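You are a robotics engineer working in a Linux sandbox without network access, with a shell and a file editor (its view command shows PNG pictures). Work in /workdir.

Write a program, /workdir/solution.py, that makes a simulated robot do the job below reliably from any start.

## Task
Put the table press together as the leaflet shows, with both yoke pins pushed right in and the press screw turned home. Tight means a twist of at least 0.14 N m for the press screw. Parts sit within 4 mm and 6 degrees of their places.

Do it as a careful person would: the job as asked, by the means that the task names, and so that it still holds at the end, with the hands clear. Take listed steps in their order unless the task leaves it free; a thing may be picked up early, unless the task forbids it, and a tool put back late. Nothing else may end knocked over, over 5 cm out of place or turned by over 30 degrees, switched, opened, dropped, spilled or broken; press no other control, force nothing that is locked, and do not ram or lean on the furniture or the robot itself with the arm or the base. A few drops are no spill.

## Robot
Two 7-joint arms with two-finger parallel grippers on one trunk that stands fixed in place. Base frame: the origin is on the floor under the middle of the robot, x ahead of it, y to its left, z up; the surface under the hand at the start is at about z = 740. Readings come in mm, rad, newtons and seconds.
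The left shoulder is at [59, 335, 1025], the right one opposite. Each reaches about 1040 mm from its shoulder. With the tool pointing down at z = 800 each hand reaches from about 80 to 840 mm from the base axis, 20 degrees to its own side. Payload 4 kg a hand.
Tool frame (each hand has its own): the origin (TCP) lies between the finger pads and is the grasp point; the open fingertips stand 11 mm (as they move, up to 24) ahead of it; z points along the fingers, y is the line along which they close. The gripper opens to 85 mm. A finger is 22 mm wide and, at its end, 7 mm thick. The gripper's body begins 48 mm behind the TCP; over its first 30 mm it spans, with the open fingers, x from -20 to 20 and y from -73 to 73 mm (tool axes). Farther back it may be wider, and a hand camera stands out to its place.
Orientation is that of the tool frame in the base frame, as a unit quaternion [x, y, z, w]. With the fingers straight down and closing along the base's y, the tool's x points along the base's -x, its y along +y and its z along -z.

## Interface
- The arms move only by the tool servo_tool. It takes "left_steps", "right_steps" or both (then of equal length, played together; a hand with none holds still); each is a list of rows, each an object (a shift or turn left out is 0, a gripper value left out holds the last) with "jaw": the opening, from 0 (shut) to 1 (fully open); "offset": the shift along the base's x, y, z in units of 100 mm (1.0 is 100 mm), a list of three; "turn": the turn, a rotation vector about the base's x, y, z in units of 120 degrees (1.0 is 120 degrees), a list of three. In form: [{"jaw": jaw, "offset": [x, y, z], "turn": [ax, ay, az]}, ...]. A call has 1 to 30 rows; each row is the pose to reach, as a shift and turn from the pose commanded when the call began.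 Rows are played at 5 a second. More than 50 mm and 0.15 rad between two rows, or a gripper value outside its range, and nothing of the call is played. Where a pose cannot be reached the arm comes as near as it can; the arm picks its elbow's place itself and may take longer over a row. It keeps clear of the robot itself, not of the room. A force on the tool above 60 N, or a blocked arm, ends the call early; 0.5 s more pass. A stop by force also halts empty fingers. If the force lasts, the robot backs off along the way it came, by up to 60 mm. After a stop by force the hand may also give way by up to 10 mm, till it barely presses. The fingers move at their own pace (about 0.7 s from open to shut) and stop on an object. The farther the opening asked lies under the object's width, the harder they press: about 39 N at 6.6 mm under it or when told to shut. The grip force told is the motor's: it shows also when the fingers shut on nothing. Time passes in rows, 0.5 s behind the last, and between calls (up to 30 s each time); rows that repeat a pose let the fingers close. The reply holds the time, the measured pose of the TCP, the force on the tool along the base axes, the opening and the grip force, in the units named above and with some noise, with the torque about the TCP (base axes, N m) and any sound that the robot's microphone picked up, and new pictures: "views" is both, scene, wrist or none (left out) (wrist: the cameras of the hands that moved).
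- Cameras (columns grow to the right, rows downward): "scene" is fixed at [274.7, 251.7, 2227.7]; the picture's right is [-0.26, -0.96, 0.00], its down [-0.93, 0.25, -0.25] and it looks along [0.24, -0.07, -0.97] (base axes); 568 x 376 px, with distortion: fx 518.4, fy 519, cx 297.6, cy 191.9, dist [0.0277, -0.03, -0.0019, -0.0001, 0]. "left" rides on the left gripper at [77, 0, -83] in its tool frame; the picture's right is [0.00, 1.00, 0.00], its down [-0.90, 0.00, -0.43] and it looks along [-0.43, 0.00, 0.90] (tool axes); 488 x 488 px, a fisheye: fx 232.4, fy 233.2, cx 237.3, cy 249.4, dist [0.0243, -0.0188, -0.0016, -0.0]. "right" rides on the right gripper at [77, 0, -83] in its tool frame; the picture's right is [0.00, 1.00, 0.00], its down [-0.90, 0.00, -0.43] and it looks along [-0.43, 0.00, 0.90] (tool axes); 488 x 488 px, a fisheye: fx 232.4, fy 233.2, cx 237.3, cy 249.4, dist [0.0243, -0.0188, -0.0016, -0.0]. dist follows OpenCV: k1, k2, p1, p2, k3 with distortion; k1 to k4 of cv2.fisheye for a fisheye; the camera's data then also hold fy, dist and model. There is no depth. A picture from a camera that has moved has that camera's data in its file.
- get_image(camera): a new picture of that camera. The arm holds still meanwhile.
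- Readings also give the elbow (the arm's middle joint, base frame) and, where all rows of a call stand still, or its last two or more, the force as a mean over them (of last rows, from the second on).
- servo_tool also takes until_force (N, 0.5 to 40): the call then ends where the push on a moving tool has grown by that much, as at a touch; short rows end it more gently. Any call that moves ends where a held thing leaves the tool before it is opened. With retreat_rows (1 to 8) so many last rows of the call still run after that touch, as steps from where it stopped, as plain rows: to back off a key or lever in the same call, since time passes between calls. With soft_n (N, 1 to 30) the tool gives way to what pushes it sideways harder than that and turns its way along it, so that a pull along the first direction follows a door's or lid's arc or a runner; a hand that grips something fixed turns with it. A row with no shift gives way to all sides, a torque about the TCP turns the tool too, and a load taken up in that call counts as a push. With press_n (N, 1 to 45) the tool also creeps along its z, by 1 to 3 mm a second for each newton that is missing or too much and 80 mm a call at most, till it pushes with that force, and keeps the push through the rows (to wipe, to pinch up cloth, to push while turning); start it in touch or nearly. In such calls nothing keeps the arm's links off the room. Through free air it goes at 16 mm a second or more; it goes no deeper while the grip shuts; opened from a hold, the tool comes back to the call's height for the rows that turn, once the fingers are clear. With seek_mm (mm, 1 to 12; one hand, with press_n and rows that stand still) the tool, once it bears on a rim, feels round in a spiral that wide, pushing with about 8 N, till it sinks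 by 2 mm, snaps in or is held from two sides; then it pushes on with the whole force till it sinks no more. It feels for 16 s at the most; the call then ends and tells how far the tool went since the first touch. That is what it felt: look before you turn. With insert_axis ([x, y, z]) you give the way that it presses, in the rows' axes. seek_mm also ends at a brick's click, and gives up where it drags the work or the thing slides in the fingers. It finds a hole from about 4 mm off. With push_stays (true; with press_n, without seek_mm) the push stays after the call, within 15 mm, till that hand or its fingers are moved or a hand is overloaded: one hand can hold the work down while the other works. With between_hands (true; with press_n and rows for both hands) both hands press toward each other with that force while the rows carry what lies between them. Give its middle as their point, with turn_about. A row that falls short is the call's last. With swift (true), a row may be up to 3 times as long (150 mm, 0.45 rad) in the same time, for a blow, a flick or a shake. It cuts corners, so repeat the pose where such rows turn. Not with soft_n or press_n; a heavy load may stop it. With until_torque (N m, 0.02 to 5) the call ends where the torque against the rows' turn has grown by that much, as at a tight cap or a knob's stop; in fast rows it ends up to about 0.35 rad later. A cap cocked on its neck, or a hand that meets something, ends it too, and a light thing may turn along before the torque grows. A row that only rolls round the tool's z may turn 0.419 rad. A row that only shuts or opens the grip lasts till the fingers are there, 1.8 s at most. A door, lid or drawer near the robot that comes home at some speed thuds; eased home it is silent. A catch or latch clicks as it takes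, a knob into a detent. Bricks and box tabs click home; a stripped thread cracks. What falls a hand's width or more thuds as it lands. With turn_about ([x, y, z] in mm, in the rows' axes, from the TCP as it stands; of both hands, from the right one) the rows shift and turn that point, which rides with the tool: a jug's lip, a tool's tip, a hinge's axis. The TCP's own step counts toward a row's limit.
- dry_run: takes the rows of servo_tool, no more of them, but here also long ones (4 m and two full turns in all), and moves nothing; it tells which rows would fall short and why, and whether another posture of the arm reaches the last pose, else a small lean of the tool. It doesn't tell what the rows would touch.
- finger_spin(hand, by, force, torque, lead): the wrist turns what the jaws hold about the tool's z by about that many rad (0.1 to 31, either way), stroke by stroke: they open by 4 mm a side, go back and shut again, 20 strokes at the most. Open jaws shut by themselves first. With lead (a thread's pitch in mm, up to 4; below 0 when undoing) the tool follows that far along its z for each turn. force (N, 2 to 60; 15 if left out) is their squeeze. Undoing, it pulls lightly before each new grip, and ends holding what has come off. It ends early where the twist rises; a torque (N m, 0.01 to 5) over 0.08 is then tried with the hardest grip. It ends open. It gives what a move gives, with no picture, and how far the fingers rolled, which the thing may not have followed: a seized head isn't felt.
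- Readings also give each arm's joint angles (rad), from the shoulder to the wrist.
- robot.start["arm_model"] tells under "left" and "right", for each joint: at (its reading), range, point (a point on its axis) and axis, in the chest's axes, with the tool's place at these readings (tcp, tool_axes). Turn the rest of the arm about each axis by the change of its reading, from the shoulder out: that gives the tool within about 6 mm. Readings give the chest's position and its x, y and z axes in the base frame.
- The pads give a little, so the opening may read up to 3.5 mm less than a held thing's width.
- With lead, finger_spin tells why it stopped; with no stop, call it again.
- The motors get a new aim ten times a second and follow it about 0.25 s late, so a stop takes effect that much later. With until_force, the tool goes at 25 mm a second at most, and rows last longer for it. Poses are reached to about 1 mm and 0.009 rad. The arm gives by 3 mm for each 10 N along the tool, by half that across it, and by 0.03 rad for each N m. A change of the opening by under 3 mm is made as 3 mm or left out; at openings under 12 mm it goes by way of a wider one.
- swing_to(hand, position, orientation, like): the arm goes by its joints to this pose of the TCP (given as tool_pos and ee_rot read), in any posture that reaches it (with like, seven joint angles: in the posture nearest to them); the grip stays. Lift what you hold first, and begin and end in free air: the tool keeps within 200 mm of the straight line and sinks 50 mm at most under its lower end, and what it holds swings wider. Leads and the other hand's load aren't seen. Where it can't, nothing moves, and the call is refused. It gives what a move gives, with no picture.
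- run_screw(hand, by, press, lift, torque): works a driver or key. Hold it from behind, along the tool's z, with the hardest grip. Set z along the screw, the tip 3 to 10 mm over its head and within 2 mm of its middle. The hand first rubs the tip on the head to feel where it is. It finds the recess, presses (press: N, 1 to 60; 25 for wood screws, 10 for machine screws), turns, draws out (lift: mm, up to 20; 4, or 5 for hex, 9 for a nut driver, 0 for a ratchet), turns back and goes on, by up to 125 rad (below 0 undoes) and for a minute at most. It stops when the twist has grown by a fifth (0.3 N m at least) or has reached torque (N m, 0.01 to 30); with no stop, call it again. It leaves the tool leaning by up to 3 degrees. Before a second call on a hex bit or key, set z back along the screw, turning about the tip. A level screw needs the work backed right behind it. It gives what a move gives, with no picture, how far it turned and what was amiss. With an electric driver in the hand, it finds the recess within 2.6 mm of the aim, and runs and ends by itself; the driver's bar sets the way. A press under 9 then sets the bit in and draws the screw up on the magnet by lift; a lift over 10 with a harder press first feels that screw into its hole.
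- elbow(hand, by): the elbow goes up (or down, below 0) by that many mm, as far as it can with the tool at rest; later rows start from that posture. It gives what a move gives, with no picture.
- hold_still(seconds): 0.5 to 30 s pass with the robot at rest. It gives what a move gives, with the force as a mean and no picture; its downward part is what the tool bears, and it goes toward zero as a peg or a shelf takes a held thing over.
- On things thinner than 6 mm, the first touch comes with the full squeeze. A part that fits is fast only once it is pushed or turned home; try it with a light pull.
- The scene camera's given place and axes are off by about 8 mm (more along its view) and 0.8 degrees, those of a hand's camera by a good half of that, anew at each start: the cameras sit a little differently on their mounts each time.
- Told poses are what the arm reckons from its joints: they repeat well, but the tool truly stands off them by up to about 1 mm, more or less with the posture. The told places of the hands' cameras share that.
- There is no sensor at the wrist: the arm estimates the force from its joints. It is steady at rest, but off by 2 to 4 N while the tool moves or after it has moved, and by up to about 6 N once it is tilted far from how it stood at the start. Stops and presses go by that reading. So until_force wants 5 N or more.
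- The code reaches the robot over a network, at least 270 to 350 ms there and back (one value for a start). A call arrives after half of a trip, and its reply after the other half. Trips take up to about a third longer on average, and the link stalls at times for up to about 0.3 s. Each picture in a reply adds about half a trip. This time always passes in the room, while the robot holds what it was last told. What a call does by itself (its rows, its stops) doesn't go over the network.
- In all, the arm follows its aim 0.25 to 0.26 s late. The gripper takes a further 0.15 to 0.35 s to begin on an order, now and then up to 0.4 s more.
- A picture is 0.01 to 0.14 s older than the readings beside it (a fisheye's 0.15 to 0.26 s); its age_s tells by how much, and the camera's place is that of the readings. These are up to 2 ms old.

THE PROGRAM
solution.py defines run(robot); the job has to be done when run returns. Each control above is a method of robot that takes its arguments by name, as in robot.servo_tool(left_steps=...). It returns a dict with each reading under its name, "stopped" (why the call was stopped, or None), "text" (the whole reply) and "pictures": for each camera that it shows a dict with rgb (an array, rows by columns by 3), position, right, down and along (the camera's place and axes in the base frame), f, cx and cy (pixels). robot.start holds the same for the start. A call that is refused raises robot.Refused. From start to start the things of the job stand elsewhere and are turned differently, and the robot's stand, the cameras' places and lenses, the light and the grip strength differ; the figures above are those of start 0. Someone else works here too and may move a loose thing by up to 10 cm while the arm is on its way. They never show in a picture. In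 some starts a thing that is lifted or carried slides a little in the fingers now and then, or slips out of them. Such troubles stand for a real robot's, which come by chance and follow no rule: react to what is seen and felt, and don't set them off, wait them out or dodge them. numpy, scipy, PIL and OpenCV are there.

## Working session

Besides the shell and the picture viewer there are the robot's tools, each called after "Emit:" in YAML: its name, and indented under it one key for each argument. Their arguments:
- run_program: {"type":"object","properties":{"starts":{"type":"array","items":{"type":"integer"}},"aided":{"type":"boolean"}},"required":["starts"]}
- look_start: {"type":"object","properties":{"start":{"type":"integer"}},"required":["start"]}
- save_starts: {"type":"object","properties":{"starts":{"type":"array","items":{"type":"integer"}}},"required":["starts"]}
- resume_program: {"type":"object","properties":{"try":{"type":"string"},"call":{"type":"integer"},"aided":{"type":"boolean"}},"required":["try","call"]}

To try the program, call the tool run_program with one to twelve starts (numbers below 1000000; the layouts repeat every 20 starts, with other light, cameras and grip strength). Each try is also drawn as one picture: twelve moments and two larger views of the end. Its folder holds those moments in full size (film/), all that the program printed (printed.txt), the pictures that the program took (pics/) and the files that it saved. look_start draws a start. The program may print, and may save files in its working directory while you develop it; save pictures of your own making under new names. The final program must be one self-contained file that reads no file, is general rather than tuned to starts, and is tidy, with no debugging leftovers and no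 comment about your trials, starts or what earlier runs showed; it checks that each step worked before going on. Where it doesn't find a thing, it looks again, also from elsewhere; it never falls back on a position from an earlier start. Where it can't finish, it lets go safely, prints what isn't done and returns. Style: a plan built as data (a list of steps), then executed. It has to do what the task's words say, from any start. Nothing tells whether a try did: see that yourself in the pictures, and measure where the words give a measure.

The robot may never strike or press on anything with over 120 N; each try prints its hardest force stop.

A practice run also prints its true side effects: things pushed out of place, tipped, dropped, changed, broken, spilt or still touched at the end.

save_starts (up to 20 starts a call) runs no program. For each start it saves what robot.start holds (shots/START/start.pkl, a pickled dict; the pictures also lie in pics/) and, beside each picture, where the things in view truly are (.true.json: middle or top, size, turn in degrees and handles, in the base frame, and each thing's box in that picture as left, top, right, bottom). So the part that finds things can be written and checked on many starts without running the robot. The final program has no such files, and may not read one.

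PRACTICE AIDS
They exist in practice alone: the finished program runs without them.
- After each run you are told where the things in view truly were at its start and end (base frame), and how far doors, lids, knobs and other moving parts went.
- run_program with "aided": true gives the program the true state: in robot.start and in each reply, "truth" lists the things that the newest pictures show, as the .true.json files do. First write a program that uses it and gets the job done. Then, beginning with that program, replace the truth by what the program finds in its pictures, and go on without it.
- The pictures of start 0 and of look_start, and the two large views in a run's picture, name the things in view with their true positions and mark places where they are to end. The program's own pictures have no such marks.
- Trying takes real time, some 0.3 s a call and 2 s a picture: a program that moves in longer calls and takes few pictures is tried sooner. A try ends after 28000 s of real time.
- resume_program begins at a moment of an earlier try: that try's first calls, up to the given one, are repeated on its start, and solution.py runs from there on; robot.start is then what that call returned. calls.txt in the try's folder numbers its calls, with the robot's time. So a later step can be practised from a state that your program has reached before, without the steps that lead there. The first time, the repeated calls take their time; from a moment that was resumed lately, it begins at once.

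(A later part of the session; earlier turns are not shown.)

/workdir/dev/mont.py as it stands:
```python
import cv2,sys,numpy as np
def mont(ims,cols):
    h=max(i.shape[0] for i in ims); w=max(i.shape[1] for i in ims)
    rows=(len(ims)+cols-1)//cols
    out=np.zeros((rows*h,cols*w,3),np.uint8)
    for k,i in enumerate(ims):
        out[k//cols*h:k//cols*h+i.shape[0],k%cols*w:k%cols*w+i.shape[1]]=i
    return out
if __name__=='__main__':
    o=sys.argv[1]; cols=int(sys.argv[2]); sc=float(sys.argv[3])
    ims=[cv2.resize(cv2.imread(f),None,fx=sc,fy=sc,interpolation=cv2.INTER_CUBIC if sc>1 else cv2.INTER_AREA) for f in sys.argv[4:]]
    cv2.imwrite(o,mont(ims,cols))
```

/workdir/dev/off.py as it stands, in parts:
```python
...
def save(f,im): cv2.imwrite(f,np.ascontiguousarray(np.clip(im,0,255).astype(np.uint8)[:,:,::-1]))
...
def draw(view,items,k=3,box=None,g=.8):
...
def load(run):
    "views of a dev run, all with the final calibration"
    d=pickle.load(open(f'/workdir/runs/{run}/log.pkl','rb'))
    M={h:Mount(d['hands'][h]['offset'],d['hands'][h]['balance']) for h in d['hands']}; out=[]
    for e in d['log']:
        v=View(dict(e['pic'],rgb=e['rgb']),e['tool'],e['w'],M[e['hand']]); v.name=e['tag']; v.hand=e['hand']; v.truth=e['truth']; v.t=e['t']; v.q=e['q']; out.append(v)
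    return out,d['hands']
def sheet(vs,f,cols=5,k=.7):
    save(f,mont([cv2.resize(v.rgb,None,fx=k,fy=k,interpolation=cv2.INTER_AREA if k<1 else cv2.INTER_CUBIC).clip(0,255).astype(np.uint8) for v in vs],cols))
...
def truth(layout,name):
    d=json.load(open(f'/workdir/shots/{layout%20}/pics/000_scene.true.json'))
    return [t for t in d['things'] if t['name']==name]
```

```bash
cd /workdir && grep -v "^  found\|^     pin\|^     screw\|^     block" runs/020_start48/trace.txt | cut -c1-200 | head -150
```

```text
STEP find the base 0 call 0
STEP look over the table 54 call 21
STEP stand stave 1 in a slot 102 call 38
JOB stave left 12 cost 30 w 11.0 take [635. 272. 844.] yaw 87 lean [0. 0.] put [540. -44. 883.] yaw 179 lean [-0.  0.]
  pre #17 0.78 31 [1.7 1.5 0. ] [0.  0.  0.3]
  at [-0.19 -0.07  0.4 ] [-2.3  1.   1. ]
  hover [-0.6  0.6  0.3] 23.1 10.8 [ 0.6   0.79 -0.16  0.85  0.12  1.51 -0.7 ]
  held #18 0.17 3 [-0.1 -0.1  0. ] [-0.1 -0.   0. ]
  base #18 1.00 358 [ 1.5  1.6 -0.5] [-0.  -0.2  0.1]
  peck 0 [0. 0.] -7.9
  peck 1 [-0.7  -1.21] -8.0
  peck 2 [ 0.7  -1.21] -9.4
  peck 3 [1.4 0. ] -7.5
  peck 4 [0.7  1.21] -7.6
  peck 5 [-0.7   1.21] -7.6
  peck 6 [-1.4  0. ] -7.6
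  peck 7 [-2.1  -1.21] -7.6
  peck 8 [ 0.   -2.42] -4.6
  peck 9 [ 2.1  -1.21] -6.2
  peck 10 [2.1  1.21] -3.9 then -2.7/21.6 [-2.1  0.3 -0.5] [-4.97  0.31 24.3 ]
  peck 11 [0.   2.42] -3.3 then -2.3/21.6 [-0.9  0.   1. ] [-4.2   1.94 23.9 ]
  peck 12 [-2.1   1.21] -2.7 then -2.0/21.6 [-1.  -0.3  1.6] [-2.11  1.87 23.6 ]
  peck 13 [-1.4  -2.42] -3.1 then -2.3/21.6 [-1.6  1.3  1.6] [ 0.53  0.1  23.9 ]
  peck 14 [ 1.4  -2.42] -3.4 then -2.4/21.6 [-1.7  2.2  0.3] [-1.04 -2.22 24.  ]
  peck 15 [2.8 0. ] -2.5 then -1.4/21.6 [-0.3  0.3  1.6] [-3.16 -1.04 23.  ]
  peck 16 [1.4  2.42] -1.5 then -0.5/21.6 [-1.9  2.   0.2] [-4.39  0.73 22.1 ]
  peck 17 [-1.4   2.42] -1.4 then -0.8/21.6 [-0.4  0.7  0. ] [-2.72  2.76 22.4 ]
  peck 18 [-2.8  0. ] -0.6 then 0.3/21.6 [-1.7 -0.5  0.8] [-0.42  2.79 21.3 ]
  hover [-0.9  0.4 -0.1] 23.0 10.8 [ 0.61  0.78 -0.12  0.87  0.08  1.49 -0.69]
  held #19 0.06 1 [-0. -0. -0.] [-0.  0.  0.]
  base #19 1.00 360 [ 1.6  1.3 -0.5] [-0.1 -0.2  0. ]
  peck 0 [0. 0.] 1.0
  peck 1 [-0.7  -1.21] 1.1
  peck 2 [ 0.7  -1.21] 1.2
  peck 3 [1.4 0. ] 1.4
  peck 4 [0.7  1.21] 1.7
  peck 5 [-0.7   1.21] 2.2
  peck 6 [-1.4  0. ] 2.0
  peck 7 [-2.1  -1.21] 2.2
  peck 8 [ 0.   -2.42] 3.6
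  peck 9 [ 2.1  -1.21] 2.7
  peck 10 [2.1  1.21] 2.4
  peck 11 [0.   2.42] 2.7
  peck 12 [-2.1   1.21] 2.7
  peck 13 [-1.4  -2.42] 2.7
  peck 14 [ 1.4  -2.42] 6.1 then 9.2/21.6 [-0.2  0.   1.6] [-3.78 -3.5  12.4 ]
  peck 15 [2.8 0. ] 6.9 then 22.4/21.6 [-0.1  0.   7.7] [-4.13 -1.3  -0.8 ]
  placed #20 0.00 0 [ 0.  0. -0.] [0. 0. 0.]
STEP stand stave 2 in a slot 306 call 170
JOB stave left 11 cost 29 w 11.0 take [593. 274. 844.] yaw 87 lean [0. 0.] put [596. -13. 883.] yaw -121 lean [-0. -0.]
  pre #21 0.85 34 [0.5 1.9 0. ] [ 0.   0.  -0.9]
  at [-0.62 -0.23  0.3 ] [-1.  -0.9  2.4]
  hover [-1.6  0.1  0.7] 22.5 10.8 [ 0.62  0.87  0.16  0.68 -0.13  1.6  -1.55]
  held #22 0.50 8 [ 2.  -0.1  1.3] [-0.1  0.1  0.1]
  base #22 0.94 297 [ 0.2  2.4 -0.9] [ 0.1 -0.1  0.1]
  peck 0 [0. 0.] -0.4
  peck 1 [-0.7  -1.21] -0.7
  peck 2 [ 0.7  -1.21] -2.2
  peck 3 [1.4 0. ] -2.2
  peck 4 [0.7  1.21] -2.0
  peck 5 [-0.7   1.21] -0.6
  peck 6 [-1.4  0. ] 7.0 then 15.4/21.6 [-1.6 -0.3 -0.9] [2.18 0.15 6.19]
  peck 7 [-2.1  -1.21] 5.4 then 19.9/21.6 [-1.2 -0.9  2.3] [ 2.83 -0.54  1.68]
  placed #23 0.50 20 [-0.3 -1.1 -1.8] [ 0.9 -0.2 -0.2]
STEP stand stave 3 in a slot 370 call 208
JOB stave left 10 cost 28 w 11.0 take [551. 276. 844.] yaw 87 lean [0. 0.] put [597.  51. 883.] yaw 119 lean [-0.  0.]
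  pre #24 0.80 32 [-0.8  1.7  0. ] [ 0.   0.  -0.4]
  at [ 0.21 -0.4   0.3 ] [-2.7  0.1  1.2]
  hover [-1.8  0.   1. ] 22.8 10.8 [ 0.35  0.79 -0.33  0.88  0.24  1.5   0.46]
  held #25 0.72 13 [-0.5 -0.2 -0.1] [-0.1  0.3  0.1]
  base #25 0.94 270 [-0.   1.5 -0.5] [-0.1 -0.1  0.1]
  peck 0 [0. 0.] 7.4 then 21.3/21.6 [-2.8  1.8  8.5] [-0.39  0.03  0.32]
  placed #26 0.45 18 [ 0.4 -1.   1.2] [ 0.7  0.2 -0.7]
STEP stand stave 4 in a slot 403 call 224
JOB stave left 9 cost 27 w 11.0 take [509. 278. 844.] yaw 87 lean [0. 0.] put [485. -12. 883.] yaw 119 lean [-0.  0.]
  pre #27 0.75 30 [-2.  2.  0.] [ 0.   0.  -0.5]
  at [-0.26 -0.16  0.5 ] [-0.8  0.6  1.5]
  hover [-1.4  1.2 -0.4] 22.7 10.8 [ 0.49  0.63 -0.36  1.18  0.21  1.37  0.24]
  held #28 0.50 9 [ 0.3 -0.2  0. ] [-0.1 -0.2  0.1]
  base #28 0.92 260 [ 1.3 -0.3 -0. ] [-0.1 -0.   0. ]
  peck 0 [0. 0.] -0.4
  peck 1 [-0.7  -1.21] 6.5 then 21.5/21.6 [-0.4  4.6  7. ] [ 0.67 -0.47  0.11]
  placed #29 0.62 25 [-0.4 -0.7 -1. ] [-0.5 -0.2  1.2]
STEP stand stave 5 in a slot 439 call 243
JOB stave left 8 cost 26 w 11.0 take [467. 280. 844.] yaw 87 lean [0. 0.] put [542.  83. 883.] yaw 179 lean [-0.  0.]
  pre #30 0.82 33 [-3.6  2.2  0. ] [ 0.   0.  -0.5]
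  at [ 0.32  0.06 -0.  ] [-2.7  1.  -0.5]
  hover [-1.5  1.2  0.8] 22.5 10.8 [ 0.42  0.59 -0.09  1.2   0.05  1.34 -0.49]
  held #31 0.46 12 [-0.2 -0.1 -0.2] [-0.1  0.1  0. ]
  base #31 0.91 242 [-0.3  1.3 -0.3] [-0.1 -0.2  0.1]
  peck 0 [0. 0.] 8.9 then 21.6/21.6 [-5.3  1.9  6.7] [-0.01  0.6   0.03]
  placed #32 0.70 28 [ 0.4 -1.2  1.4] [ 0.2  0.2 -0.4]
STEP stand stave 6 in a slot 469 call 259
JOB stave left 7 cost 26 w 11.0 take [425. 282. 844.] yaw 87 lean [0. 0.] put [574.  74. 883.] yaw 149 lean [-0.  0.]
  pre #33 0.65 26 [-4.6  2.1  0. ] [0.  0.  0.1]
  at [-0.59  0.22  0.1 ] [-1.5  0.5  0.8]
  hover [-0.3  1.  -0.8] 22.8 10.8 [ 0.36  0.69 -0.23  1.04  0.15  1.43 -0.01]
  held #34 0.33 6 [-0.3 -0.2  0. ] [-0.1  0.3  0.1]
  base #34 0.92 217 [ 0.1  1.6 -0.3] [-0.1 -0.2  0. ]
  peck 0 [0. 0.] 1.5
  peck 1 [-0.7  -1.21] 8.0 then 21.3/21.6 [-3.4 -0.8  6.6] [0.88 0.14 0.3 ]
  placed #35 0.52 17 [-0.5 -0.1 -1.6] [-0.4 -0.2  1.3]
STEP stand stave 7 in a slot 504 call 278
JOB stave right 6 cost 33 w 11.0 take [ 662. -177.  844.] yaw 88 lean [0. 0.] put [604.  21. 883.] yaw -90 lean [ 0. -0.]
  pre #36 0.88 35 [-0.3  0.1  0. ] [0.  0.  0.2]
  at [0.21 0.02 0.7 ] [-0.3  1.8 -0.2]
  hover [-1.3  0.3 -1.5] 22.6 10.8 [ 0.46  0.95 -0.44  0.56  0.36  1.67  0.88]
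  held #37 0.33 6 [-0.9  0.1 -0.5] [ 0.1  0.2 -0. ]
  base #37 0.88 199 [-0.2 -0.  -0.5] [-0.  0. -0.]
  peck 0 [0. 0.] 0.2
  peck 1 [-0.7  -1.21] 0.9
  peck 2 [ 0.7  -1.21] 0.8
  peck 3 [1.4 0. ] 0.6
  peck 4 [0.7  1.21] 1.7
  peck 5 [-0.7   1.21] 6.8 then 18.4/21.6 [-1.   1.4 -0.4] [ 1.05 -0.28  3.2 ]
  peck 6 [-1.4  0. ] 6.0 then 18.5/21.6 [-0.6  0.9 -0.1] [ 0.26 -1.29  3.1 ]
  peck 7 [-2.1  -1.21] 7.1 then 18.6/21.6 [-0.2 -0.6  8.6] [ 0.46 -1.88  3.  ]
  placed #38 0.55 17 [-0.   0.5 -0.1] [-0.4 -0.   0.1]
STEP stand stave 8 in a slot 584 call 320
JOB stave right 5 cost 31 w 11.0 take [ 620. -176.  844.] yaw 88 lean [0. 0.] put [508.  77. 883.] yaw -150 lean [-0. -0.]
  pre #39 0.75 30 [-0.7  0.1  0. ] [0.  0.  0.4]
  at [0.34 0.56 0.1 ] [-0.5  2.1  0.3]
  hover [ 0.3  1.  -0.8] 22.3 10.8 [ 0.65  0.78 -0.21  0.87  0.15  1.5  -0.29]
  held #40 0.61 11 [-0.9  0.  -0.5] [-0.   0.2 -0. ]
  base #40 0.84 169 [ 0.3 -0.2 -0.2] [ 0.1 -0.   0. ]
  peck 0 [0. 0.] 7.9 then 22.0/21.6 [-1.5 -0.2  4.2] [-0.05 -0.15 -0.4 ]
  placed #41 0.48 16 [ 0.1 -0.4 -0.4] [0.2 0.  0.1]
STEP stand stave 9 in a slot 621 call 337
JOB stave right 4 cost 29 w 11.0 take [ 578. -174.  844.] yaw 88 lean [0. 0.] put [508. -34. 883.] yaw 150 lean [-0.  0.]
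  pre #42 0.75 30 [-0.1 -0.4  0. ] [ 0.   0.  -0.1]
  at [ 0.32 -0.28  0.1 ] [ 0.1  2.4 -1.7]
  hover [-1.3  0.4  0.5] 22.6 10.8 [ 0.62  0.58  0.07  1.22 -0.04  1.34 -1.07]
  held #43 0.33 6 [ 0.5 -0.2  0. ] [-0.1 -0.3  0.1]
  base #43 0.94 169 [ 0.1 -0.  -0.3] [-0.  -0.  -0.1]
  peck 0 [0. 0.] 7.9 then 26.0/21.6 [-2.1 -1.5 16.1] [-0.19  0.01 -4.4 ]
  placed #44 0.42 11 [0.4 0.1 2.8] [-0.1  0.2  0.5]
STEP stand stave 10 in a slot 654 call 353
JOB stave right 3 cost 28 w 11.0 take [ 536. -172.  844.] yaw 88 lean [0. 0.] put [572. -34. 883.] yaw -150 lean [-0. -0.]
  pre #45 0.75 30 [-0.3 -0.2  0. ] [ 0.   0.  -0.2]
  at [-0.33 -0.18  0.1 ] [-1.4  0.9  0.8]
  hover [-0.1  0.7 -1. ] 22.8 10.8 [ 0.46  0.74 -0.15  0.95  0.1   1.47 -0.06]
  held #46 0.39 7 [-0.1  0.   0. ] [ 0.  0. -0.]
  base #46 0.98 190 [ 0.  -0.1 -0.1] [-0.1  0.1 -0. ]
  peck 0 [0. 0.] -1.5
  peck 1 [-0.7  -1.21] 5.2 then 18.0/21.6 [-0.3  0.9  0.7] [ 0.99 -0.48  3.6 ]
  peck 2 [ 0.7  -1.21] -3.7
  peck 3 [1.4 0. ] -2.0
  peck 4 [0.7  1.21] -1.7
  peck 5 [-0.7   1.21] 4.9 then 16.5/21.6 [0.6 0.8 0.5] [0.11 1.19 5.1 ]
  peck 6 [-1.4  0. ] 5.0 then 18.5/21.6 [-0.6  1.9  0.1] [0.6  0.66 3.1 ]
```

View /workdir/runs/020_start48/film.png

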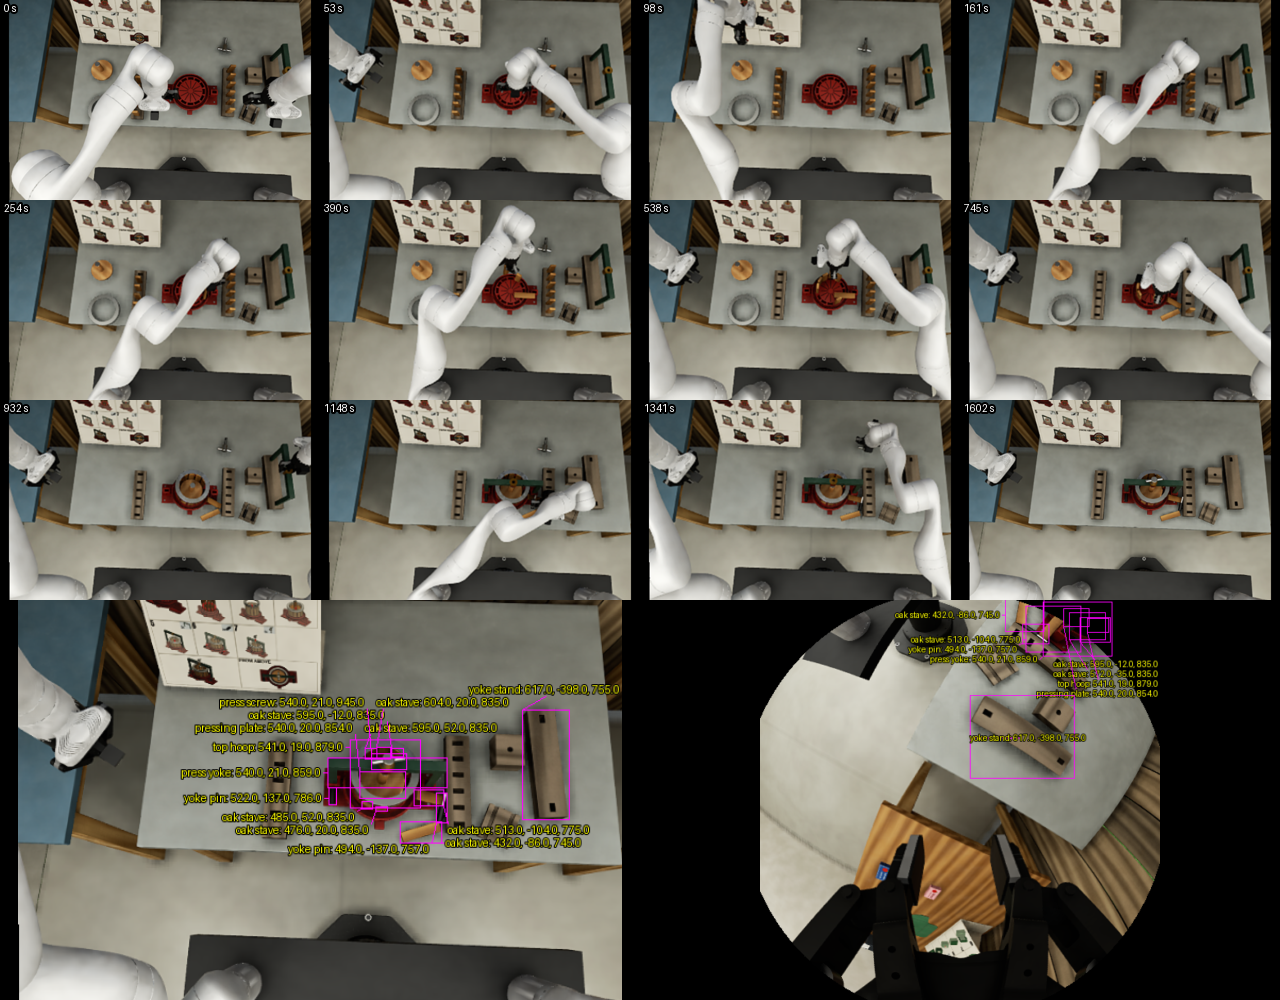

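```bash
cd /workdir && cat > /tmp/a.py <<'E'
import sys; sys.path.insert(0,'/workdir/dev')
from off import *
vs,H=load('020_start48')
ims=[]
for i in (17,18,19,20,22,25):
    v=vs[i]
    it=[]
    for k,(g,f) in v.truth.items():
        if k=='held': it.append((v.tool@g,stave_outline))
        elif k!='base': it.append((g,stave_outline))
    ims.append(draw(v,it,k=3,box=170))
save('v/a.png',mont(ims,3))
E
python3 /tmp/a.py
```

```text
(no output)
```

View /workdir/v/a.png

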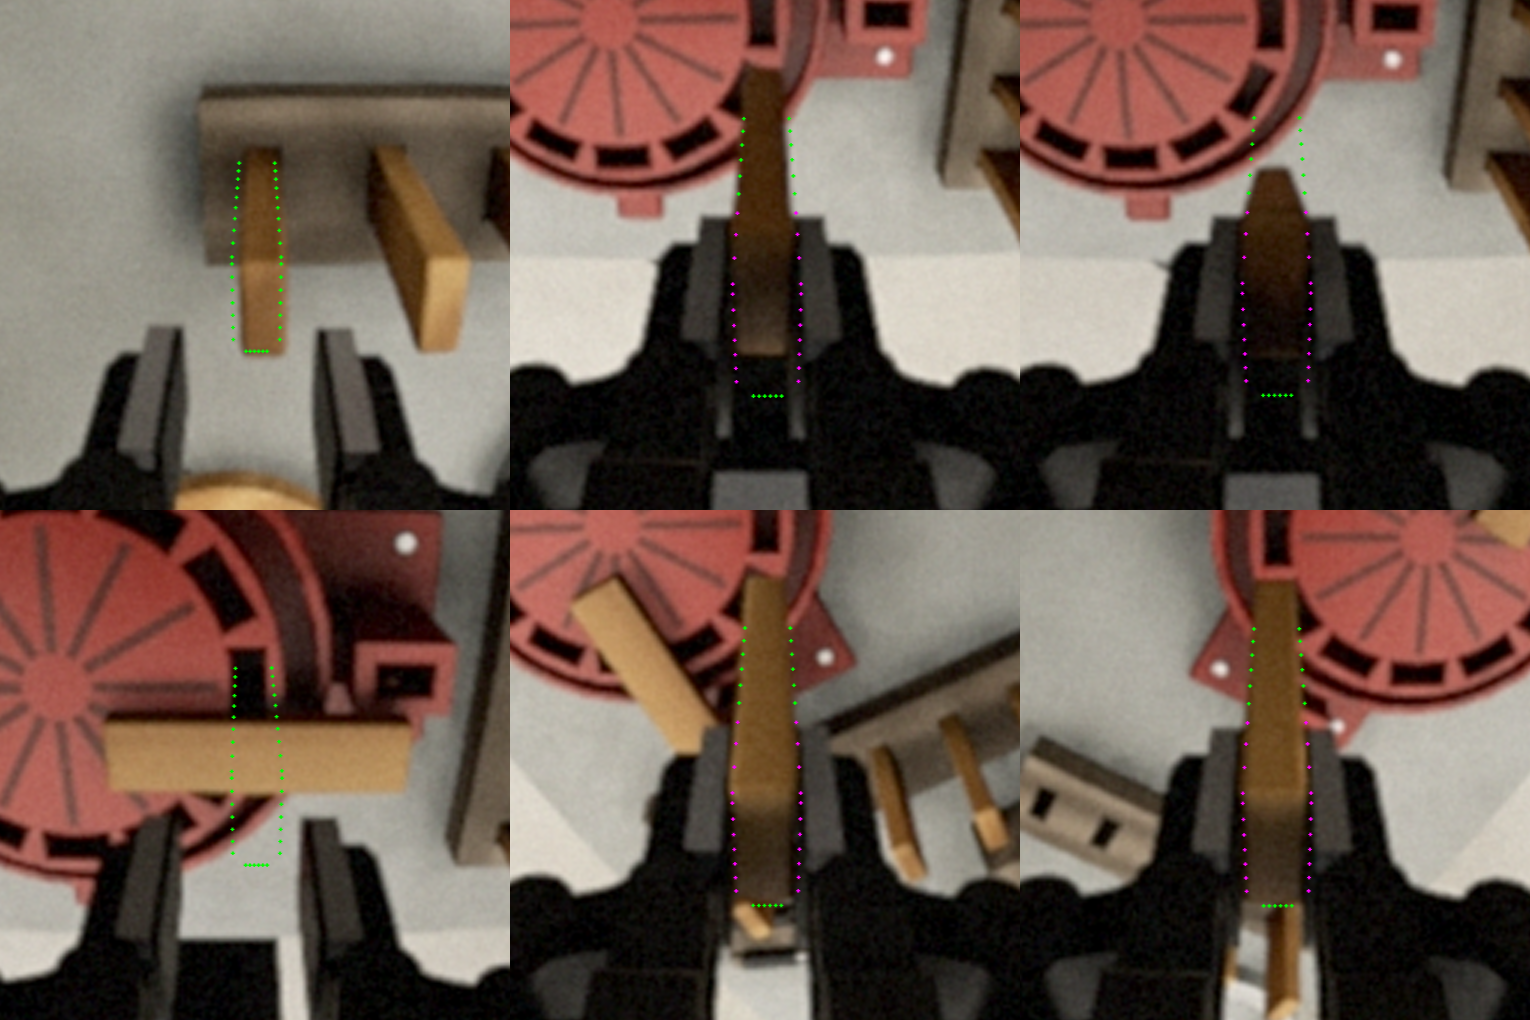

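```bash
cd /workdir && for s in 49 51 53; do echo == $s; grep -v "^     pin\|^     screw\|^     block\|  hover\|  base #" runs/020_start$s/trace.txt | awk '/STEP stand stave (2|3) in/{if('$s'==49)p=1} /STEP stand stave (10) in/{p=1} p' | awk '/  peck/{n++; if(n>6)next} !/  peck/{n=0} 1' | cut -c1-170 | head -48; done
```

```text
== 49
STEP stand stave 2 in a slot 137 call 54
JOB stave left 11 cost 27 w 11.0 take [536. 307. 844.] yaw 102 lean [-0.  0.] put [504.  70. 883.] yaw 90 lean [0. 0.]
  pre #20 0.93 37 [-0.4 -0.2  0. ] [ 0.   0.  -0.5]
  at [-0.01 -0.28 -0.1 ] [-1.8  0.3 -0.3]
  held #21 0.56 9 [ 0.9 -0.1  0.7] [-0.   0.2  0. ]
  peck 0 [0. 0.] 7.4 then 15.0/21.6 [-0.3  0.7 -1.3] [-0.51 -0.36  6.63]
  peck 1 [-0.7  -1.21] 8.3 then 15.3/21.6 [-0.3  1.5 -1.1] [0.31 0.34 6.32]
  peck 2 [ 0.7  -1.21] 7.7 then 15.3/21.6 [ 0.1 -0.4 -0.4] [ 1.01 -0.05  6.32]
  peck 3 [1.4 0. ] 7.9 then 15.3/21.6 [-0.9  1.9 -0.7] [ 0.62 -0.95  6.32]
  peck 4 [0.7  1.21] 7.4 then 15.3/21.6 [-1.   1.4 -0.9] [-0.07 -1.46  6.32]
  peck 5 [-0.7   1.21] 5.1 then 7.9/21.6 [-1.4  2.1 -1.9] [-0.98  0.05 13.72]
  held #22 0.56 9 [ 1.6 -0.   1. ] [-0. -0.  0.]
  peck 0 [0. 0.] 3.5
  peck 1 [-0.7  -1.21] 7.7 then 9.6/21.6 [ 0.2  1.5 -2.3] [ 0.75  0.97 11.96]
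  peck 2 [ 0.7  -1.21] 8.5 then 14.4/21.6 [-0.4 -0.1 -1.3] [ 1.26 -0.39  7.15]
  peck 3 [1.4 0. ] 8.5 then 13.9/21.6 [-0.9  2.2 -0.9] [ 0.86 -0.32  7.66]
  peck 4 [0.7  1.21] 6.0 then 6.2/21.6 [ 0.   1.5 -1. ] [ 0.16 -0.83 15.36]
  peck 5 [-0.7   1.21] 2.3
TROUBLE stand stave 2 in a slot the stave does not go into its place
  peck 0 [0. 0.] 1.7
  peck 1 [-0.75 -1.3 ] 1.8
  peck 2 [ 0.75 -1.3 ] 1.8
  peck 3 [1.5 0. ] 1.5
  peck 4 [0.75 1.3 ] 2.1
  peck 5 [-0.75  1.3 ] 2.3
STEP stand stave 2 in a slot 512 call 297
JOB stave left 11 cost 227 w 26.0 take [495. 298. 844.] yaw -168 lean [-0. -0.] put [495.  38. 883.] yaw 150 lean [-0.  0.]
  pre #23 0.72 28 [-0.3 -0.1  0. ] [ 0.   0.  -0.3]
  at [-0.28 -0.22  0.24] [-1.3  1.9 -0.2]
  held #24 0.64 9 [ 0.1  0.1 -0. ] [ 0.2 -0.1  0. ]
  peck 0 [0. 0.] 7.7 then 21.7/21.6 [-1.7  2.7  5.7] [ 0.02 -0.31 -0.12]
  placed #25 0.95 37 [ 0.7  0.2 -1. ] [ 0.1  0.3 -0.4]
STEP stand stave 3 in a slot 543 call 313
JOB stave left 10 cost 29 w 11.0 take [536. 306. 866.] yaw 102 lean [-0. -0.] put [504.  70. 883.] yaw 90 lean [0. 0.]
  pre #26 0.10 4 [-0.2 -1.3  0. ] [-0.   0.   0.1]
  found stave [536. 306. 846.] [0. 0. 1.]
  found stave [454. 289. 846.] [0. 0. 1.]
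  found stave [413. 280. 846.] [0. 0. 1.]
  found stave [372. 271. 846.] [0. 0. 1.]
TROUBLE stand stave 3 in a slot the stave is not where it was
STEP stand stave 3 in a slot 563 call 321
JOB stave left 10 cost 28 w 11.0 take [536. 306. 844.] yaw 102 lean [-0.  0.] put [408.  15. 883.] yaw 150 lean [-0.  0.]
  pre #30 0.07 3 [-0.1 -0.9  0. ] [0.  0.  0.1]
  found stave [536. 306. 846.] [0. 0. 1.]
  found stave [454. 288. 846.] [0. 0. 1.]
  found stave [413. 279. 846.] [0. 0. 1.]
  found stave [372. 271. 846.] [0. 0. 1.]
TROUBLE stand stave 3 in a slot the stave is not where it was
== 51
STEP stand stave 10 in a slot 446 call 213
JOB stave right 3 cost 26 w 11.0 take [ 421. -396.  844.] yaw 179 lean [-0.  0.] put [436. 138. 883.] yaw -60 lean [ 0. -0.]
  pre #44 0.00 0 [0. 0. 0.] [0. 0. 0.]
TROUBLE stand stave 10 in a slot the stave is not where it was
STEP stand stave 10 in a slot 469 call 221
JOB stave right 2 cost 28 w 11.0 take [418. -32. 844.] yaw -89 lean [ 0. -0.] put [436. 138. 883.] yaw -60 lean [ 0. -0.]
  pre #48 1.00 33 [-0.6  0.2  0. ] [0.  0.  0.6]
  at [ 0.26 -0.66  0.2 ] [0.9 0.2 1.6]
  held #49 1.00 12 [ 0.2  0.1 -0.3] [ 0.1 -0.4 -0. ]
  peck 0 [0. 0.] 7.6 then 21.8/21.6 [ 1.2 -2.   8.2] [ 0.1   0.4  -0.24]
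  placed #50 0.85 28 [ 0.2 -0.  -0.2] [ 0.1  0.1 -0. ]
STEP stand stave 11 in a slot 502 call 237
JOB stave right 1 cost 28 w 11.0 take [376. -33. 844.] yaw -89 lean [ 0. -0.] put [436. 202. 883.] yaw -120 lean [-0. -0.]
  pre #51 0.88 29 [-0.5 -0.2  0. ] [ 0.   0.  -0.2]
  at [-0.14 -0.08 -0.  ] [ 0.7 -0.3  1.5]
  held #52 0.85 11 [-0.2  0.1 -0.8] [ 0.1 -0.8 -0. ]
  peck 0 [0. 0.] 2.9
  peck 1 [-0.7  -1.21] 2.3
  peck 2 [ 0.7  -1.21] 0.5
  peck 3 [1.4 0. ] 0.7
  peck 4 [0.7  1.21] 0.7
  peck 5 [-0.7   1.21] 2.3
   STOP servo_tool stopped in row 1 (right hand): the arm was blocked; the commanded pose is now the measured one
  peck 13 [-1.4  -2.42] 16.7 then 17.4/21.6 [1.4 1.8 0.5] [ 2.06 -0.26  4.22]
  peck 14 [ 1.4  -2.42] 0.2
  peck 15 [2.8 0. ] 0.4
  peck 16 [1.4  2.42] -0.0
  peck 17 [-1.4   2.42] 1.5
  peck 18 [-2.8  0. ] 8.0 then 13.6/21.6 [ 1.7 -0.4  1.4] [ 2.84 -0.61  8.03]
  held #53 0.83 10 [-0.1  0.1 -0.7] [ 0.1 -0.9 -0. ]
  peck 0 [0. 0.] 1.3
  peck 1 [-0.7  -1.21] 1.3
  peck 2 [ 0.7  -1.21] 1.3
  peck 3 [1.4 0. ] 1.1
  peck 4 [0.7  1.21] 1.1
  peck 5 [-0.7   1.21] 1.4
  placed #54 0.52 14 [ 0.  -0.1  0.5] [-0.   0.   0.2]
STEP stand stave 12 in a slot 757 call 405
  found stave [396. 360. 846.] [0. 0. 1.]
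JOB stave left 1 cost 28 w 11.0 take [396. 360. 844.] yaw 64 lean [0. 0.] put [458. 115. 883.] yaw 150 lean [-0.  0.]
  pre #59 0.30 12 [-0.6  0.6  0. ] [0.  0.  0.4]
  found stave [560. 495. 846.] [0. 0. 1.]
TROUBLE stand stave 12 in a slot the stave is not where it was
STEP stand stave 12 in a slot 800 call 422
JOB stave left 1 cost 31 w 11.0 take [560. 495. 844.] yaw 129 lean [-0.  0.] put [458. 115. 883.] yaw 150 lean [-0.  0.]
  pre #63 0.00 0 [0. 0. 0.] [0. 0. 0.]
  found stave [399. 368. 846.] [0. 0. 1.]
TROUBLE stand stave 12 in a slot the stave is not where it was
== 53
STEP stand stave 10 in a slot 426 call 192
JOB stave right 3 cost 37 w 11.0 take [ 320. -396.  844.] yaw 180 lean [-10.   0.] put [358. 115. 883.] yaw -30 lean [ 9. -5.]
  pre #44 0.00 0 [0. 0. 0.] [0. 0. 0.]
TROUBLE stand stave 10 in a slot the stave is not where it was
STEP stand stave 10 in a slot 449 call 200
JOB stave right 2 cost 27 w 11.0 take [307. -17. 844.] yaw -90 lean [-0. -0.] put [336. 138. 883.] yaw -60 lean [ 0. -0.]
  pre #48 0.85 34 [ 1.1 -0.5  0. ] [0. 0. 0.]
  at [-0.42 -0.6   0.6 ] [-1.2  2.   1.4]
  held #49 0.72 13 [0.4 0.2 0.3] [ 0.2  0.1 -0.1]
  peck 0 [0. 0.] 8.4 then 21.1/21.6 [-3.1  1.8  7.6] [-0.24 -0.31  0.49]
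  placed #50 0.88 29 [ 0.2  0.2 -0.7] [-0.   0.1  0.5]
STEP stand stave 11 in a slot 482 call 216
JOB stave right 1 cost 26 w 11.0 take [265. -17. 844.] yaw -90 lean [-0. -0.] put [336. 202. 883.] yaw -120 lean [-0. -0.]
  pre #51 0.88 35 [0.9 0.1 0. ] [0.  0.  0.5]
  at [-0.15  0.4   0.5 ] [-2.4 -0.2  0.5]
  held #52 0.33 6 [-0.2  0.1 -0.3] [ 0.1 -0.2 -0. ]
  peck 0 [0. 0.] 8.3 then 21.6/21.6 [-2.8  0.5  8.4] [ 0.21 -1.08 -0.  ]
  placed #53 0.45 15 [ 0.   0.4 -0.4] [ 0.3 -0.  -0.5]
STEP stand stave 12 in a slot 511 call 232
  found stave [490. 489. 846.] [0. 0. 1.]
JOB stave left 1 cost 36 w 11.0 take [490. 489. 844.] yaw 128 lean [-0.  0.] put [358. 115. 883.] yaw 150 lean [-0.  0.]
  pre #58 0.23 9 [-4.   1.4  0. ] [0.  0.  0.7]
  found stave [488. 485. 846.] [0. 0. 1.]
TROUBLE stand stave 12 in a slot the stave is not where it was
STEP stand stave 12 in a slot 554 call 249
JOB stave left 1 cost 32 w 11.0 take [488. 485. 844.] yaw 127 lean [-0.  0.] put [358. 115. 883.] yaw 150 lean [-0.  0.]
  pre #62 0.30 10 [-4.  -1.3  0. ] [ 0.   0.  -0.1]
  found stave [488. 485. 846.] [0. 0. 1.]
TROUBLE stand stave 12 in a slot the stave is not where it was
STEP stand stave 12 in a slot 576 call 257
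JOB stave left 1 cost 32 w 11.0 take [488. 485. 844.] yaw 127 lean [-0.  0.] put [358. 115. 883.] yaw 150 lean [-0.  0.]
  pre #66 0.30 10 [-4.1 -1.4  0. ] [0.  0.  0.2]
  found stave [488. 486. 846.] [0. 0. 1.]
TROUBLE stand stave 12 in a slot the stave is not where it was
STEP stand stave 12 in a slot 598 call 265
JOB stave left 1 cost 36 w 11.0 take [488. 486. 844.] yaw 128 lean [-0.  0.] put [358. 115. 883.] yaw 150 lean [-0.  0.]
  pre #70 0.36 12 [-4.  -1.2  0. ] [0.  0.  0.3]
  at [0.95 0.25 0.9 ] [-0.5 -0.9  0.2]
  found stave [487. 485. 846.] [0. 0. 1.]
TROUBLE stand stave 12 in a slot the fingers missed the stave: they stand 0.0 mm apart
STEP stand stave 12 in a slot 630 call 279
JOB stave left 1 cost 36 w 11.0 take [487. 485. 844.] yaw 127 lean [-0.  0.] put [358. 115. 883.] yaw 150 lean [-0.  0.]
  pre #74 0.30 10 [-1.8 -2.   0. ] [ 0.   0.  -0.5]
  found stave [358. 385. 846.] [0. 0. 1.]
TROUBLE stand stave 12 in a slot the stave is not where it was
END real 715 cpu 41
```

```bash
cd /workdir && for s in 46 60; do echo == $s; grep -v "^     pin\|^     block\|  base #" runs/020_start$s/trace.txt | awk '/STEP put the press screw/{p=1} p' | cut -c1-190 | head -42; done; echo; grep -H "  held #" runs/020_*/trace.txt | awk '$4<0.3' | cut -c1-150
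```

```text
== 46
STEP put the press screw into the nut 712 call 336
  found block [609. -98. 740.] [0. 0. 1.]
     screw 0.44/0.57 [749.  54. 753.] 0.28/0.45 [614. -40. 742.]U 0.28/0.37 [638. -79. 744.]U
  found press screw [749.  54. 753.] [-0.05 -1.    0.  ]
JOB press screw right 1 cost 138 w 26.0 take [741.   8. 773.] yaw -93 lean [17. -1.] put [472. 228. 971.] yaw -25 lean [ 81. -38.]
  pre #71 0.53 78 [-0.4 -0.   0.2] [ 0.  -0.2 -0. ]
  at [-0.46 -0.14  0.33] [2.5 2.4 0.9]
  hover [-1.3  0.9 -0.4] 29.6 26.0 [ 1.34  1.33 -0.16  0.6   1.63  1.86  1.2 ]
  held #72 0.47 36 [-0.4  2.3 -0.9] [3.6 1.2 0. ]
  peck 0 [0. 0.] 8.4 then 26.1/22 [-0.8  0.7 -0.1] [ 0.16  0.5  -4.03]
  placed #73 0.45 63 [-0.5 -0.4  0.8] [-0.5  0.8 -0.1]
STEP turn the press screw home 778 call 360
   SOUND heard: thud
  grip 0.0
  grip 0.0
  grip 0.0
TROUBLE turn the press screw home the fingers find no hold on the screw
STEP turn the press screw home 821 call 379
  grip 0.0
  grip 0.0
  grip 0.0
TROUBLE turn the press screw home the fingers find no hold on the screw
STEP turn the press screw home 853 call 397
  grip 0.0
  grip 0.0
  grip 0.0
TROUBLE turn the press screw home the fingers find no hold on the screw
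END real 996 cpu 55
== 60
STEP put the press screw into the nut 799 call 376
  found block [ 817. -118.  740.] [0. 0. 1.]
     screw 0.34/0.62 [ 822. -118.  743.]U 0.21/0.33 [ 823. -153.  743.]U 0.20/0.33 [ 689. -154.  753.]
  found press screw [ 822. -118.  743.] [0. 0. 1.]
JOB press screw right 1 cost 59 w 26.0 take [ 818. -118.  820.] yaw -173 lean [20.  2.] put [ 584.  120. 1002.] yaw -165 lean [19.  5.]
  pre #71 0.55 53 [ 0.  -0.7  0. ] [0.  0.  0.7]
  at [-0.08  0.36  0.26] [ 1.4 -0.1  0.5]
  hover [-0.5 -0.1  0.4] 36.1 25.9 [ 0.65  0.77 -0.37  0.81  0.47  1.32 -0.67]
  held #72 0.54 37 [ 0.1 -0.1 -0.5] [ 0.  -0.2  0. ]
  peck 0 [0. 0.] 8.4 then 25.7/22 [ 0.7  0.7 -1.7] [ 0.42  0.64 -3.74]
  placed #73 0.85 82 [ 0.3 -0.5  1. ] [ 0.1  0.4 -1.8]
STEP turn the press screw home 854 call 399
  stroke 25.9 [590. 122. 984.] yaw 105 lean [-0. -0.] now 0.13 [-1.4  1.6  5.5] 0.644 None
TROUBLE turn the press screw home row 1 steps farther than a row can; nothing moved
STEP turn the press screw home 879 call 409
  grip 72.1
TROUBLE turn the press screw home row 1 steps farther than a row can; nothing moved
STEP turn the press screw home 894 call 417
  grip 72.1
  stroke 25.9 [589. 121. 984.] yaw 35 lean [0. 0.] now 0.03 [0.3 2.4 6.7] 1.726 None
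  stroke 25.9 [590. 121. 984.] yaw 125 lean [0. 0.] now 0.12 [-0.3 -2.3  5.2] 0.953 None
  stroke 25.9 [590. 121. 985.] yaw -145 lean [0. 0.] now 0.17 [-1.   2.2  6.3] -0.515 None
  stroke 25.9 [590. 121. 984.] yaw 125 lean [0. 0.] now 0.16 [0.4 2.3 6.4] 0.892 None
  stroke 25.9 [589. 121. 985.] yaw -145 lean [0. 0.] now 0.17 [-0.2  0.7  6.2] -0.548 None
  stroke 25.9 [590. 121. 984.] yaw 124 lean [-0.  0.] now 0.18 [-1.3  0.8  6.8] 0.85 None
  stroke 25.9 [590. 121. 984.] yaw -146 lean [0. 0.] now 0.15 [-0.9  2.2  5.8] -0.585 None
  stroke 25.9 [590. 120. 984.] yaw 124 lean [0. 1.] now 0.08 [-0.7  2.4  5.7] 0.812 None
  stroke 25.9 [589. 121. 984.] yaw -147 lean [0. 0.] now -0.02 [-1.8 -0.2  6.6] -0.581 None
  stroke 25.9 [590. 120. 984.] yaw 123 lean [0. 0.] now 0.00 [-1.3 -0.5  5.1] 0.817 None
  stroke 25.9 [589. 121. 984.] yaw -147 lean [0. 0.] now -0.04 [-1.3  0.1  6.6] -0.581 None
  stroke 25.9 [590. 120. 984.] yaw 123 lean [0. 0.] now 0.15 [ 0.2 -2.8  4.9] 0.813 None
  stroke 25.9 [590. 121. 985.] yaw -147 lean [0. 0.] now 0.02 [-3.2  0.8  5.2] -0.588 None
  stroke 25.9 [590. 120. 984.] yaw 123 lean [0. 0.] now 0.13 [-1.6 -0.6  6.2] 0.812 None
  stroke 25.9 [590. 122. 985.] yaw -98 lean [-0.  0.] now 0.11 [-1.6 -0.4 -1.2] -1.354 stopped in row 5 (le
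    tighten free
  stroke 25.9 [589. 120. 984.] yaw 122 lean [ 1. -0.] now 0.13 [-0.7 -1.   6.5] 0.838 None
  stroke 25.9 [590. 121. 985.] yaw -148 lean [0. 0.] now 0.11 [-1.8  1.3  5.2] -0.564 None
  stroke 25.9 [589. 120. 984.] yaw 122 lean [0. 0.] now 0.07 [-0.9 -1.7  5.5] 0.831 None
  stroke 25.9 [590. 121. 985.] yaw -148 lean [-0. -0.] now 0.08 [-0.4  2.1  4.7] -0.565 None
  stroke 25.9 [589. 119. 984.] yaw 122 lean [0. 0.] now 0.04 [-0.6  0.1  5.4] 0.824 None
TROUBLE turn the press screw home row 1 steps farther than a row can; nothing moved
END real 1260 cpu 64

runs/020_start47/trace.txt:  held #33 0.28 5 [0.3 0.  0. ] [ 0.  -0.1 -0. ]
runs/020_start48/trace.txt:  held #18 0.17 3 [-0.1 -0.1  0. ] [-0.1 -0.   0. ]
runs/020_start48/trace.txt:  held #19 0.06 1 [-0. -0. -0.] [-0.  0.  0.]
runs/020_start50/trace.txt:  held #39 0.11 2 [-0.4 -0.1  0. ] [-0.1  0.2  0. ]
runs/020_start55/trace.txt:  held #52 0.22 4 [-0.5  0.2  0. ] [ 0.1  0.4 -0.1]
runs/020_start58/trace.txt:  held #33 0.22 4 [-0.5  0.1 -0.4] [ 0.  0. -0.]
runs/020_start60/trace.txt:  held #21 0.28 5 [ 0.  -0.2 -0.3] [-0.1 -0.3  0.1]
```

```bash
cd /workdir && cat > /tmp/a.py <<'E'
import sys; sys.path.insert(0,'/workdir/dev')
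from off import *
out=[]
for r in ('020_start44','020_start47','020_start50'):
    vs,H=load(r)
    s=[v for v in vs if v.name=='slip'][:4]
    out+=s
vs,H=load('020_start46'); s=[v for v in vs if 'screw' in v.name or v.name=='turn']; print([(v.name) for v in s]); out+=s[3:7]
sheet(out,'v/a.png',4,.75)
E
python3 /tmp/a.py
```

```text
['around screw', 'around screw', 'around screw', 'pre press screw', 'held press screw', 'placed press screw', 'turn', 'turn', 'turn']
```

View /workdir/v/a.png

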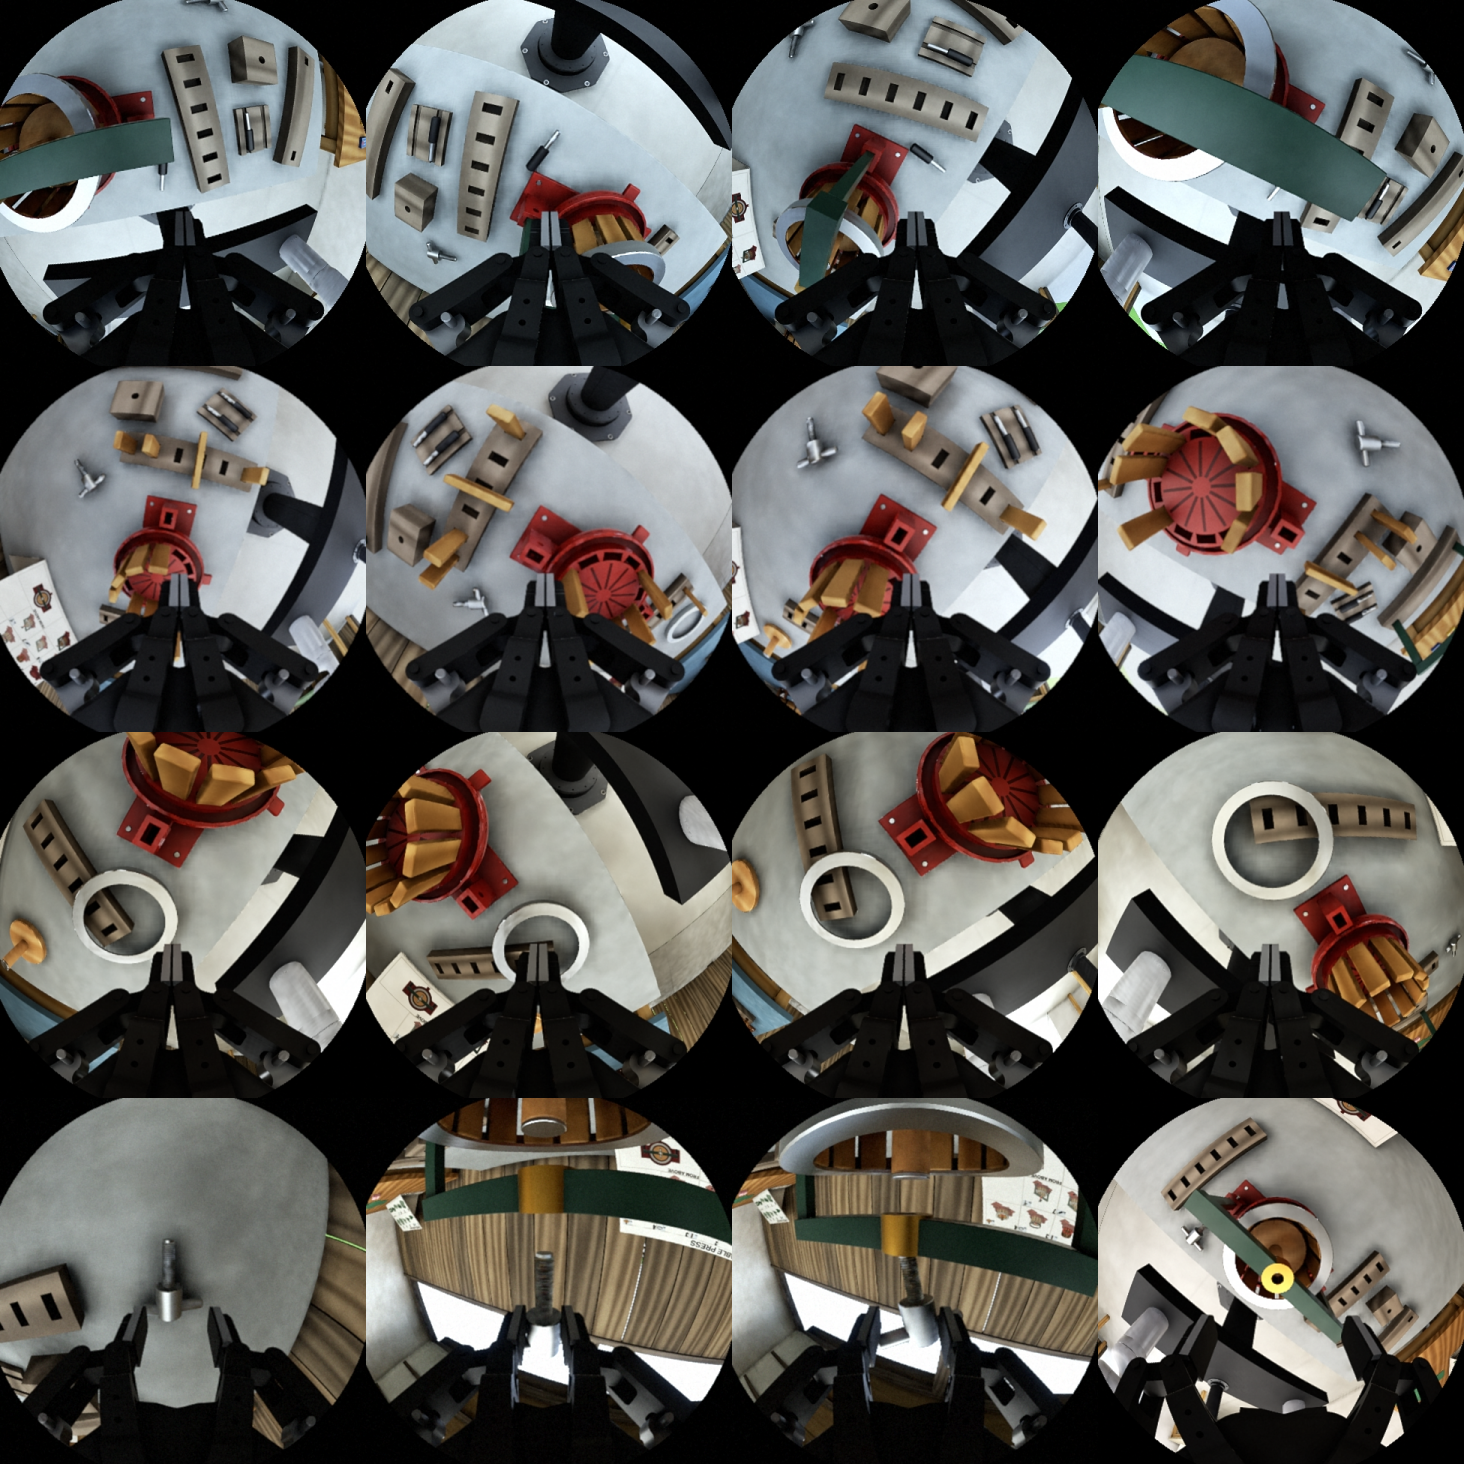

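```bash
cd /workdir && python3 - <<'E'
import json
d=json.load(open('shots/3/pics/000_scene.true.json'))
print({k:(v if k!='things' else len(v)) for k,v in d.items()})
seen=set()
for t in d['things']:
    if t['name'] not in seen: print(t); seen.add(t['name'])
E
ls runs | head -40 | tr '\n' ' '; cat dev/mont.py; df -h /workdir | tail -1; du -sh runs
```

```text
{'time_s': 0.0, 'things': 16}
{'name': 'oak stave', 'centre': [540.0, 389.0, 796.0], 'size': [26.0, 11.0, 100.0], 'yaw': -99.0, 'tilt': 0, 'foot_top_z': [746.0, 846.0], 'box': [273, 243, 284, 257]}
{'name': 'yoke pin', 'centre': [540.0, -126.0, 758.0], 'size': [16.0, 16.0, 72.0], 'yaw': -87.0, 'tilt': 90, 'foot_top_z': [750.0, 766.0], 'box': [383, 131, 402, 147]}
{'name': 'top hoop', 'centre': [562.0, 552.0, 749.0], 'size': [156.0, 156.0, 19.0], 'yaw': -60.0, 'tilt': 0, 'foot_top_z': [740.0, 759.0], 'box': [206, 260, 261, 317]}
{'name': 'pressing plate', 'centre': [762.0, 649.0, 787.0], 'size': [110.0, 110.0, 93.0], 'yaw': 22.0, 'tilt': 0, 'foot_top_z': [740.0, 833.0], 'box': [143, 245, 183, 284]}
002_start7 003_start7 004_start17 004_start2 005_start2 006_start20 006_start24 007_start24 008_start20 008_start21 008_start22 008_start23 008_start25 008_start26 008_start27 008_start28 008_start29 008_start30 009_start31 009_start32 009_start33 009_start34 009_start35 009_start36 009_start37 009_start38 009_start39 010_start20 011_start21 011_start23 011_start34 012_start21 012_start25 012_start34 013_start25 014_start25 015_start25 016_start25 017_start25 018_start40 import cv2,sys,numpy as np
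def mont(ims,cols):
    h=max(i.shape[0] for i in ims); w=max(i.shape[1] for i in ims)
    rows=(len(ims)+cols-1)//cols
    out=np.zeros((rows*h,cols*w,3),np.uint8)
    for k,i in enumerate(ims):
        out[k//cols*h:k//cols*h+i.shape[0],k%cols*w:k%cols*w+i.shape[1]]=i
    return out
if __name__=='__main__':
    o=sys.argv[1]; cols=int(sys.argv[2]); sc=float(sys.argv[3])
    ims=[cv2.resize(cv2.imread(f),None,fx=sc,fy=sc,interpolation=cv2.INTER_CUBIC if sc>1 else cv2.INTER_AREA) for f in sys.argv[4:]]
    cv2.imwrite(o,mont(ims,cols))
/dev/vda        252G  4.2G   77G   6% /
2.7G	runs
```

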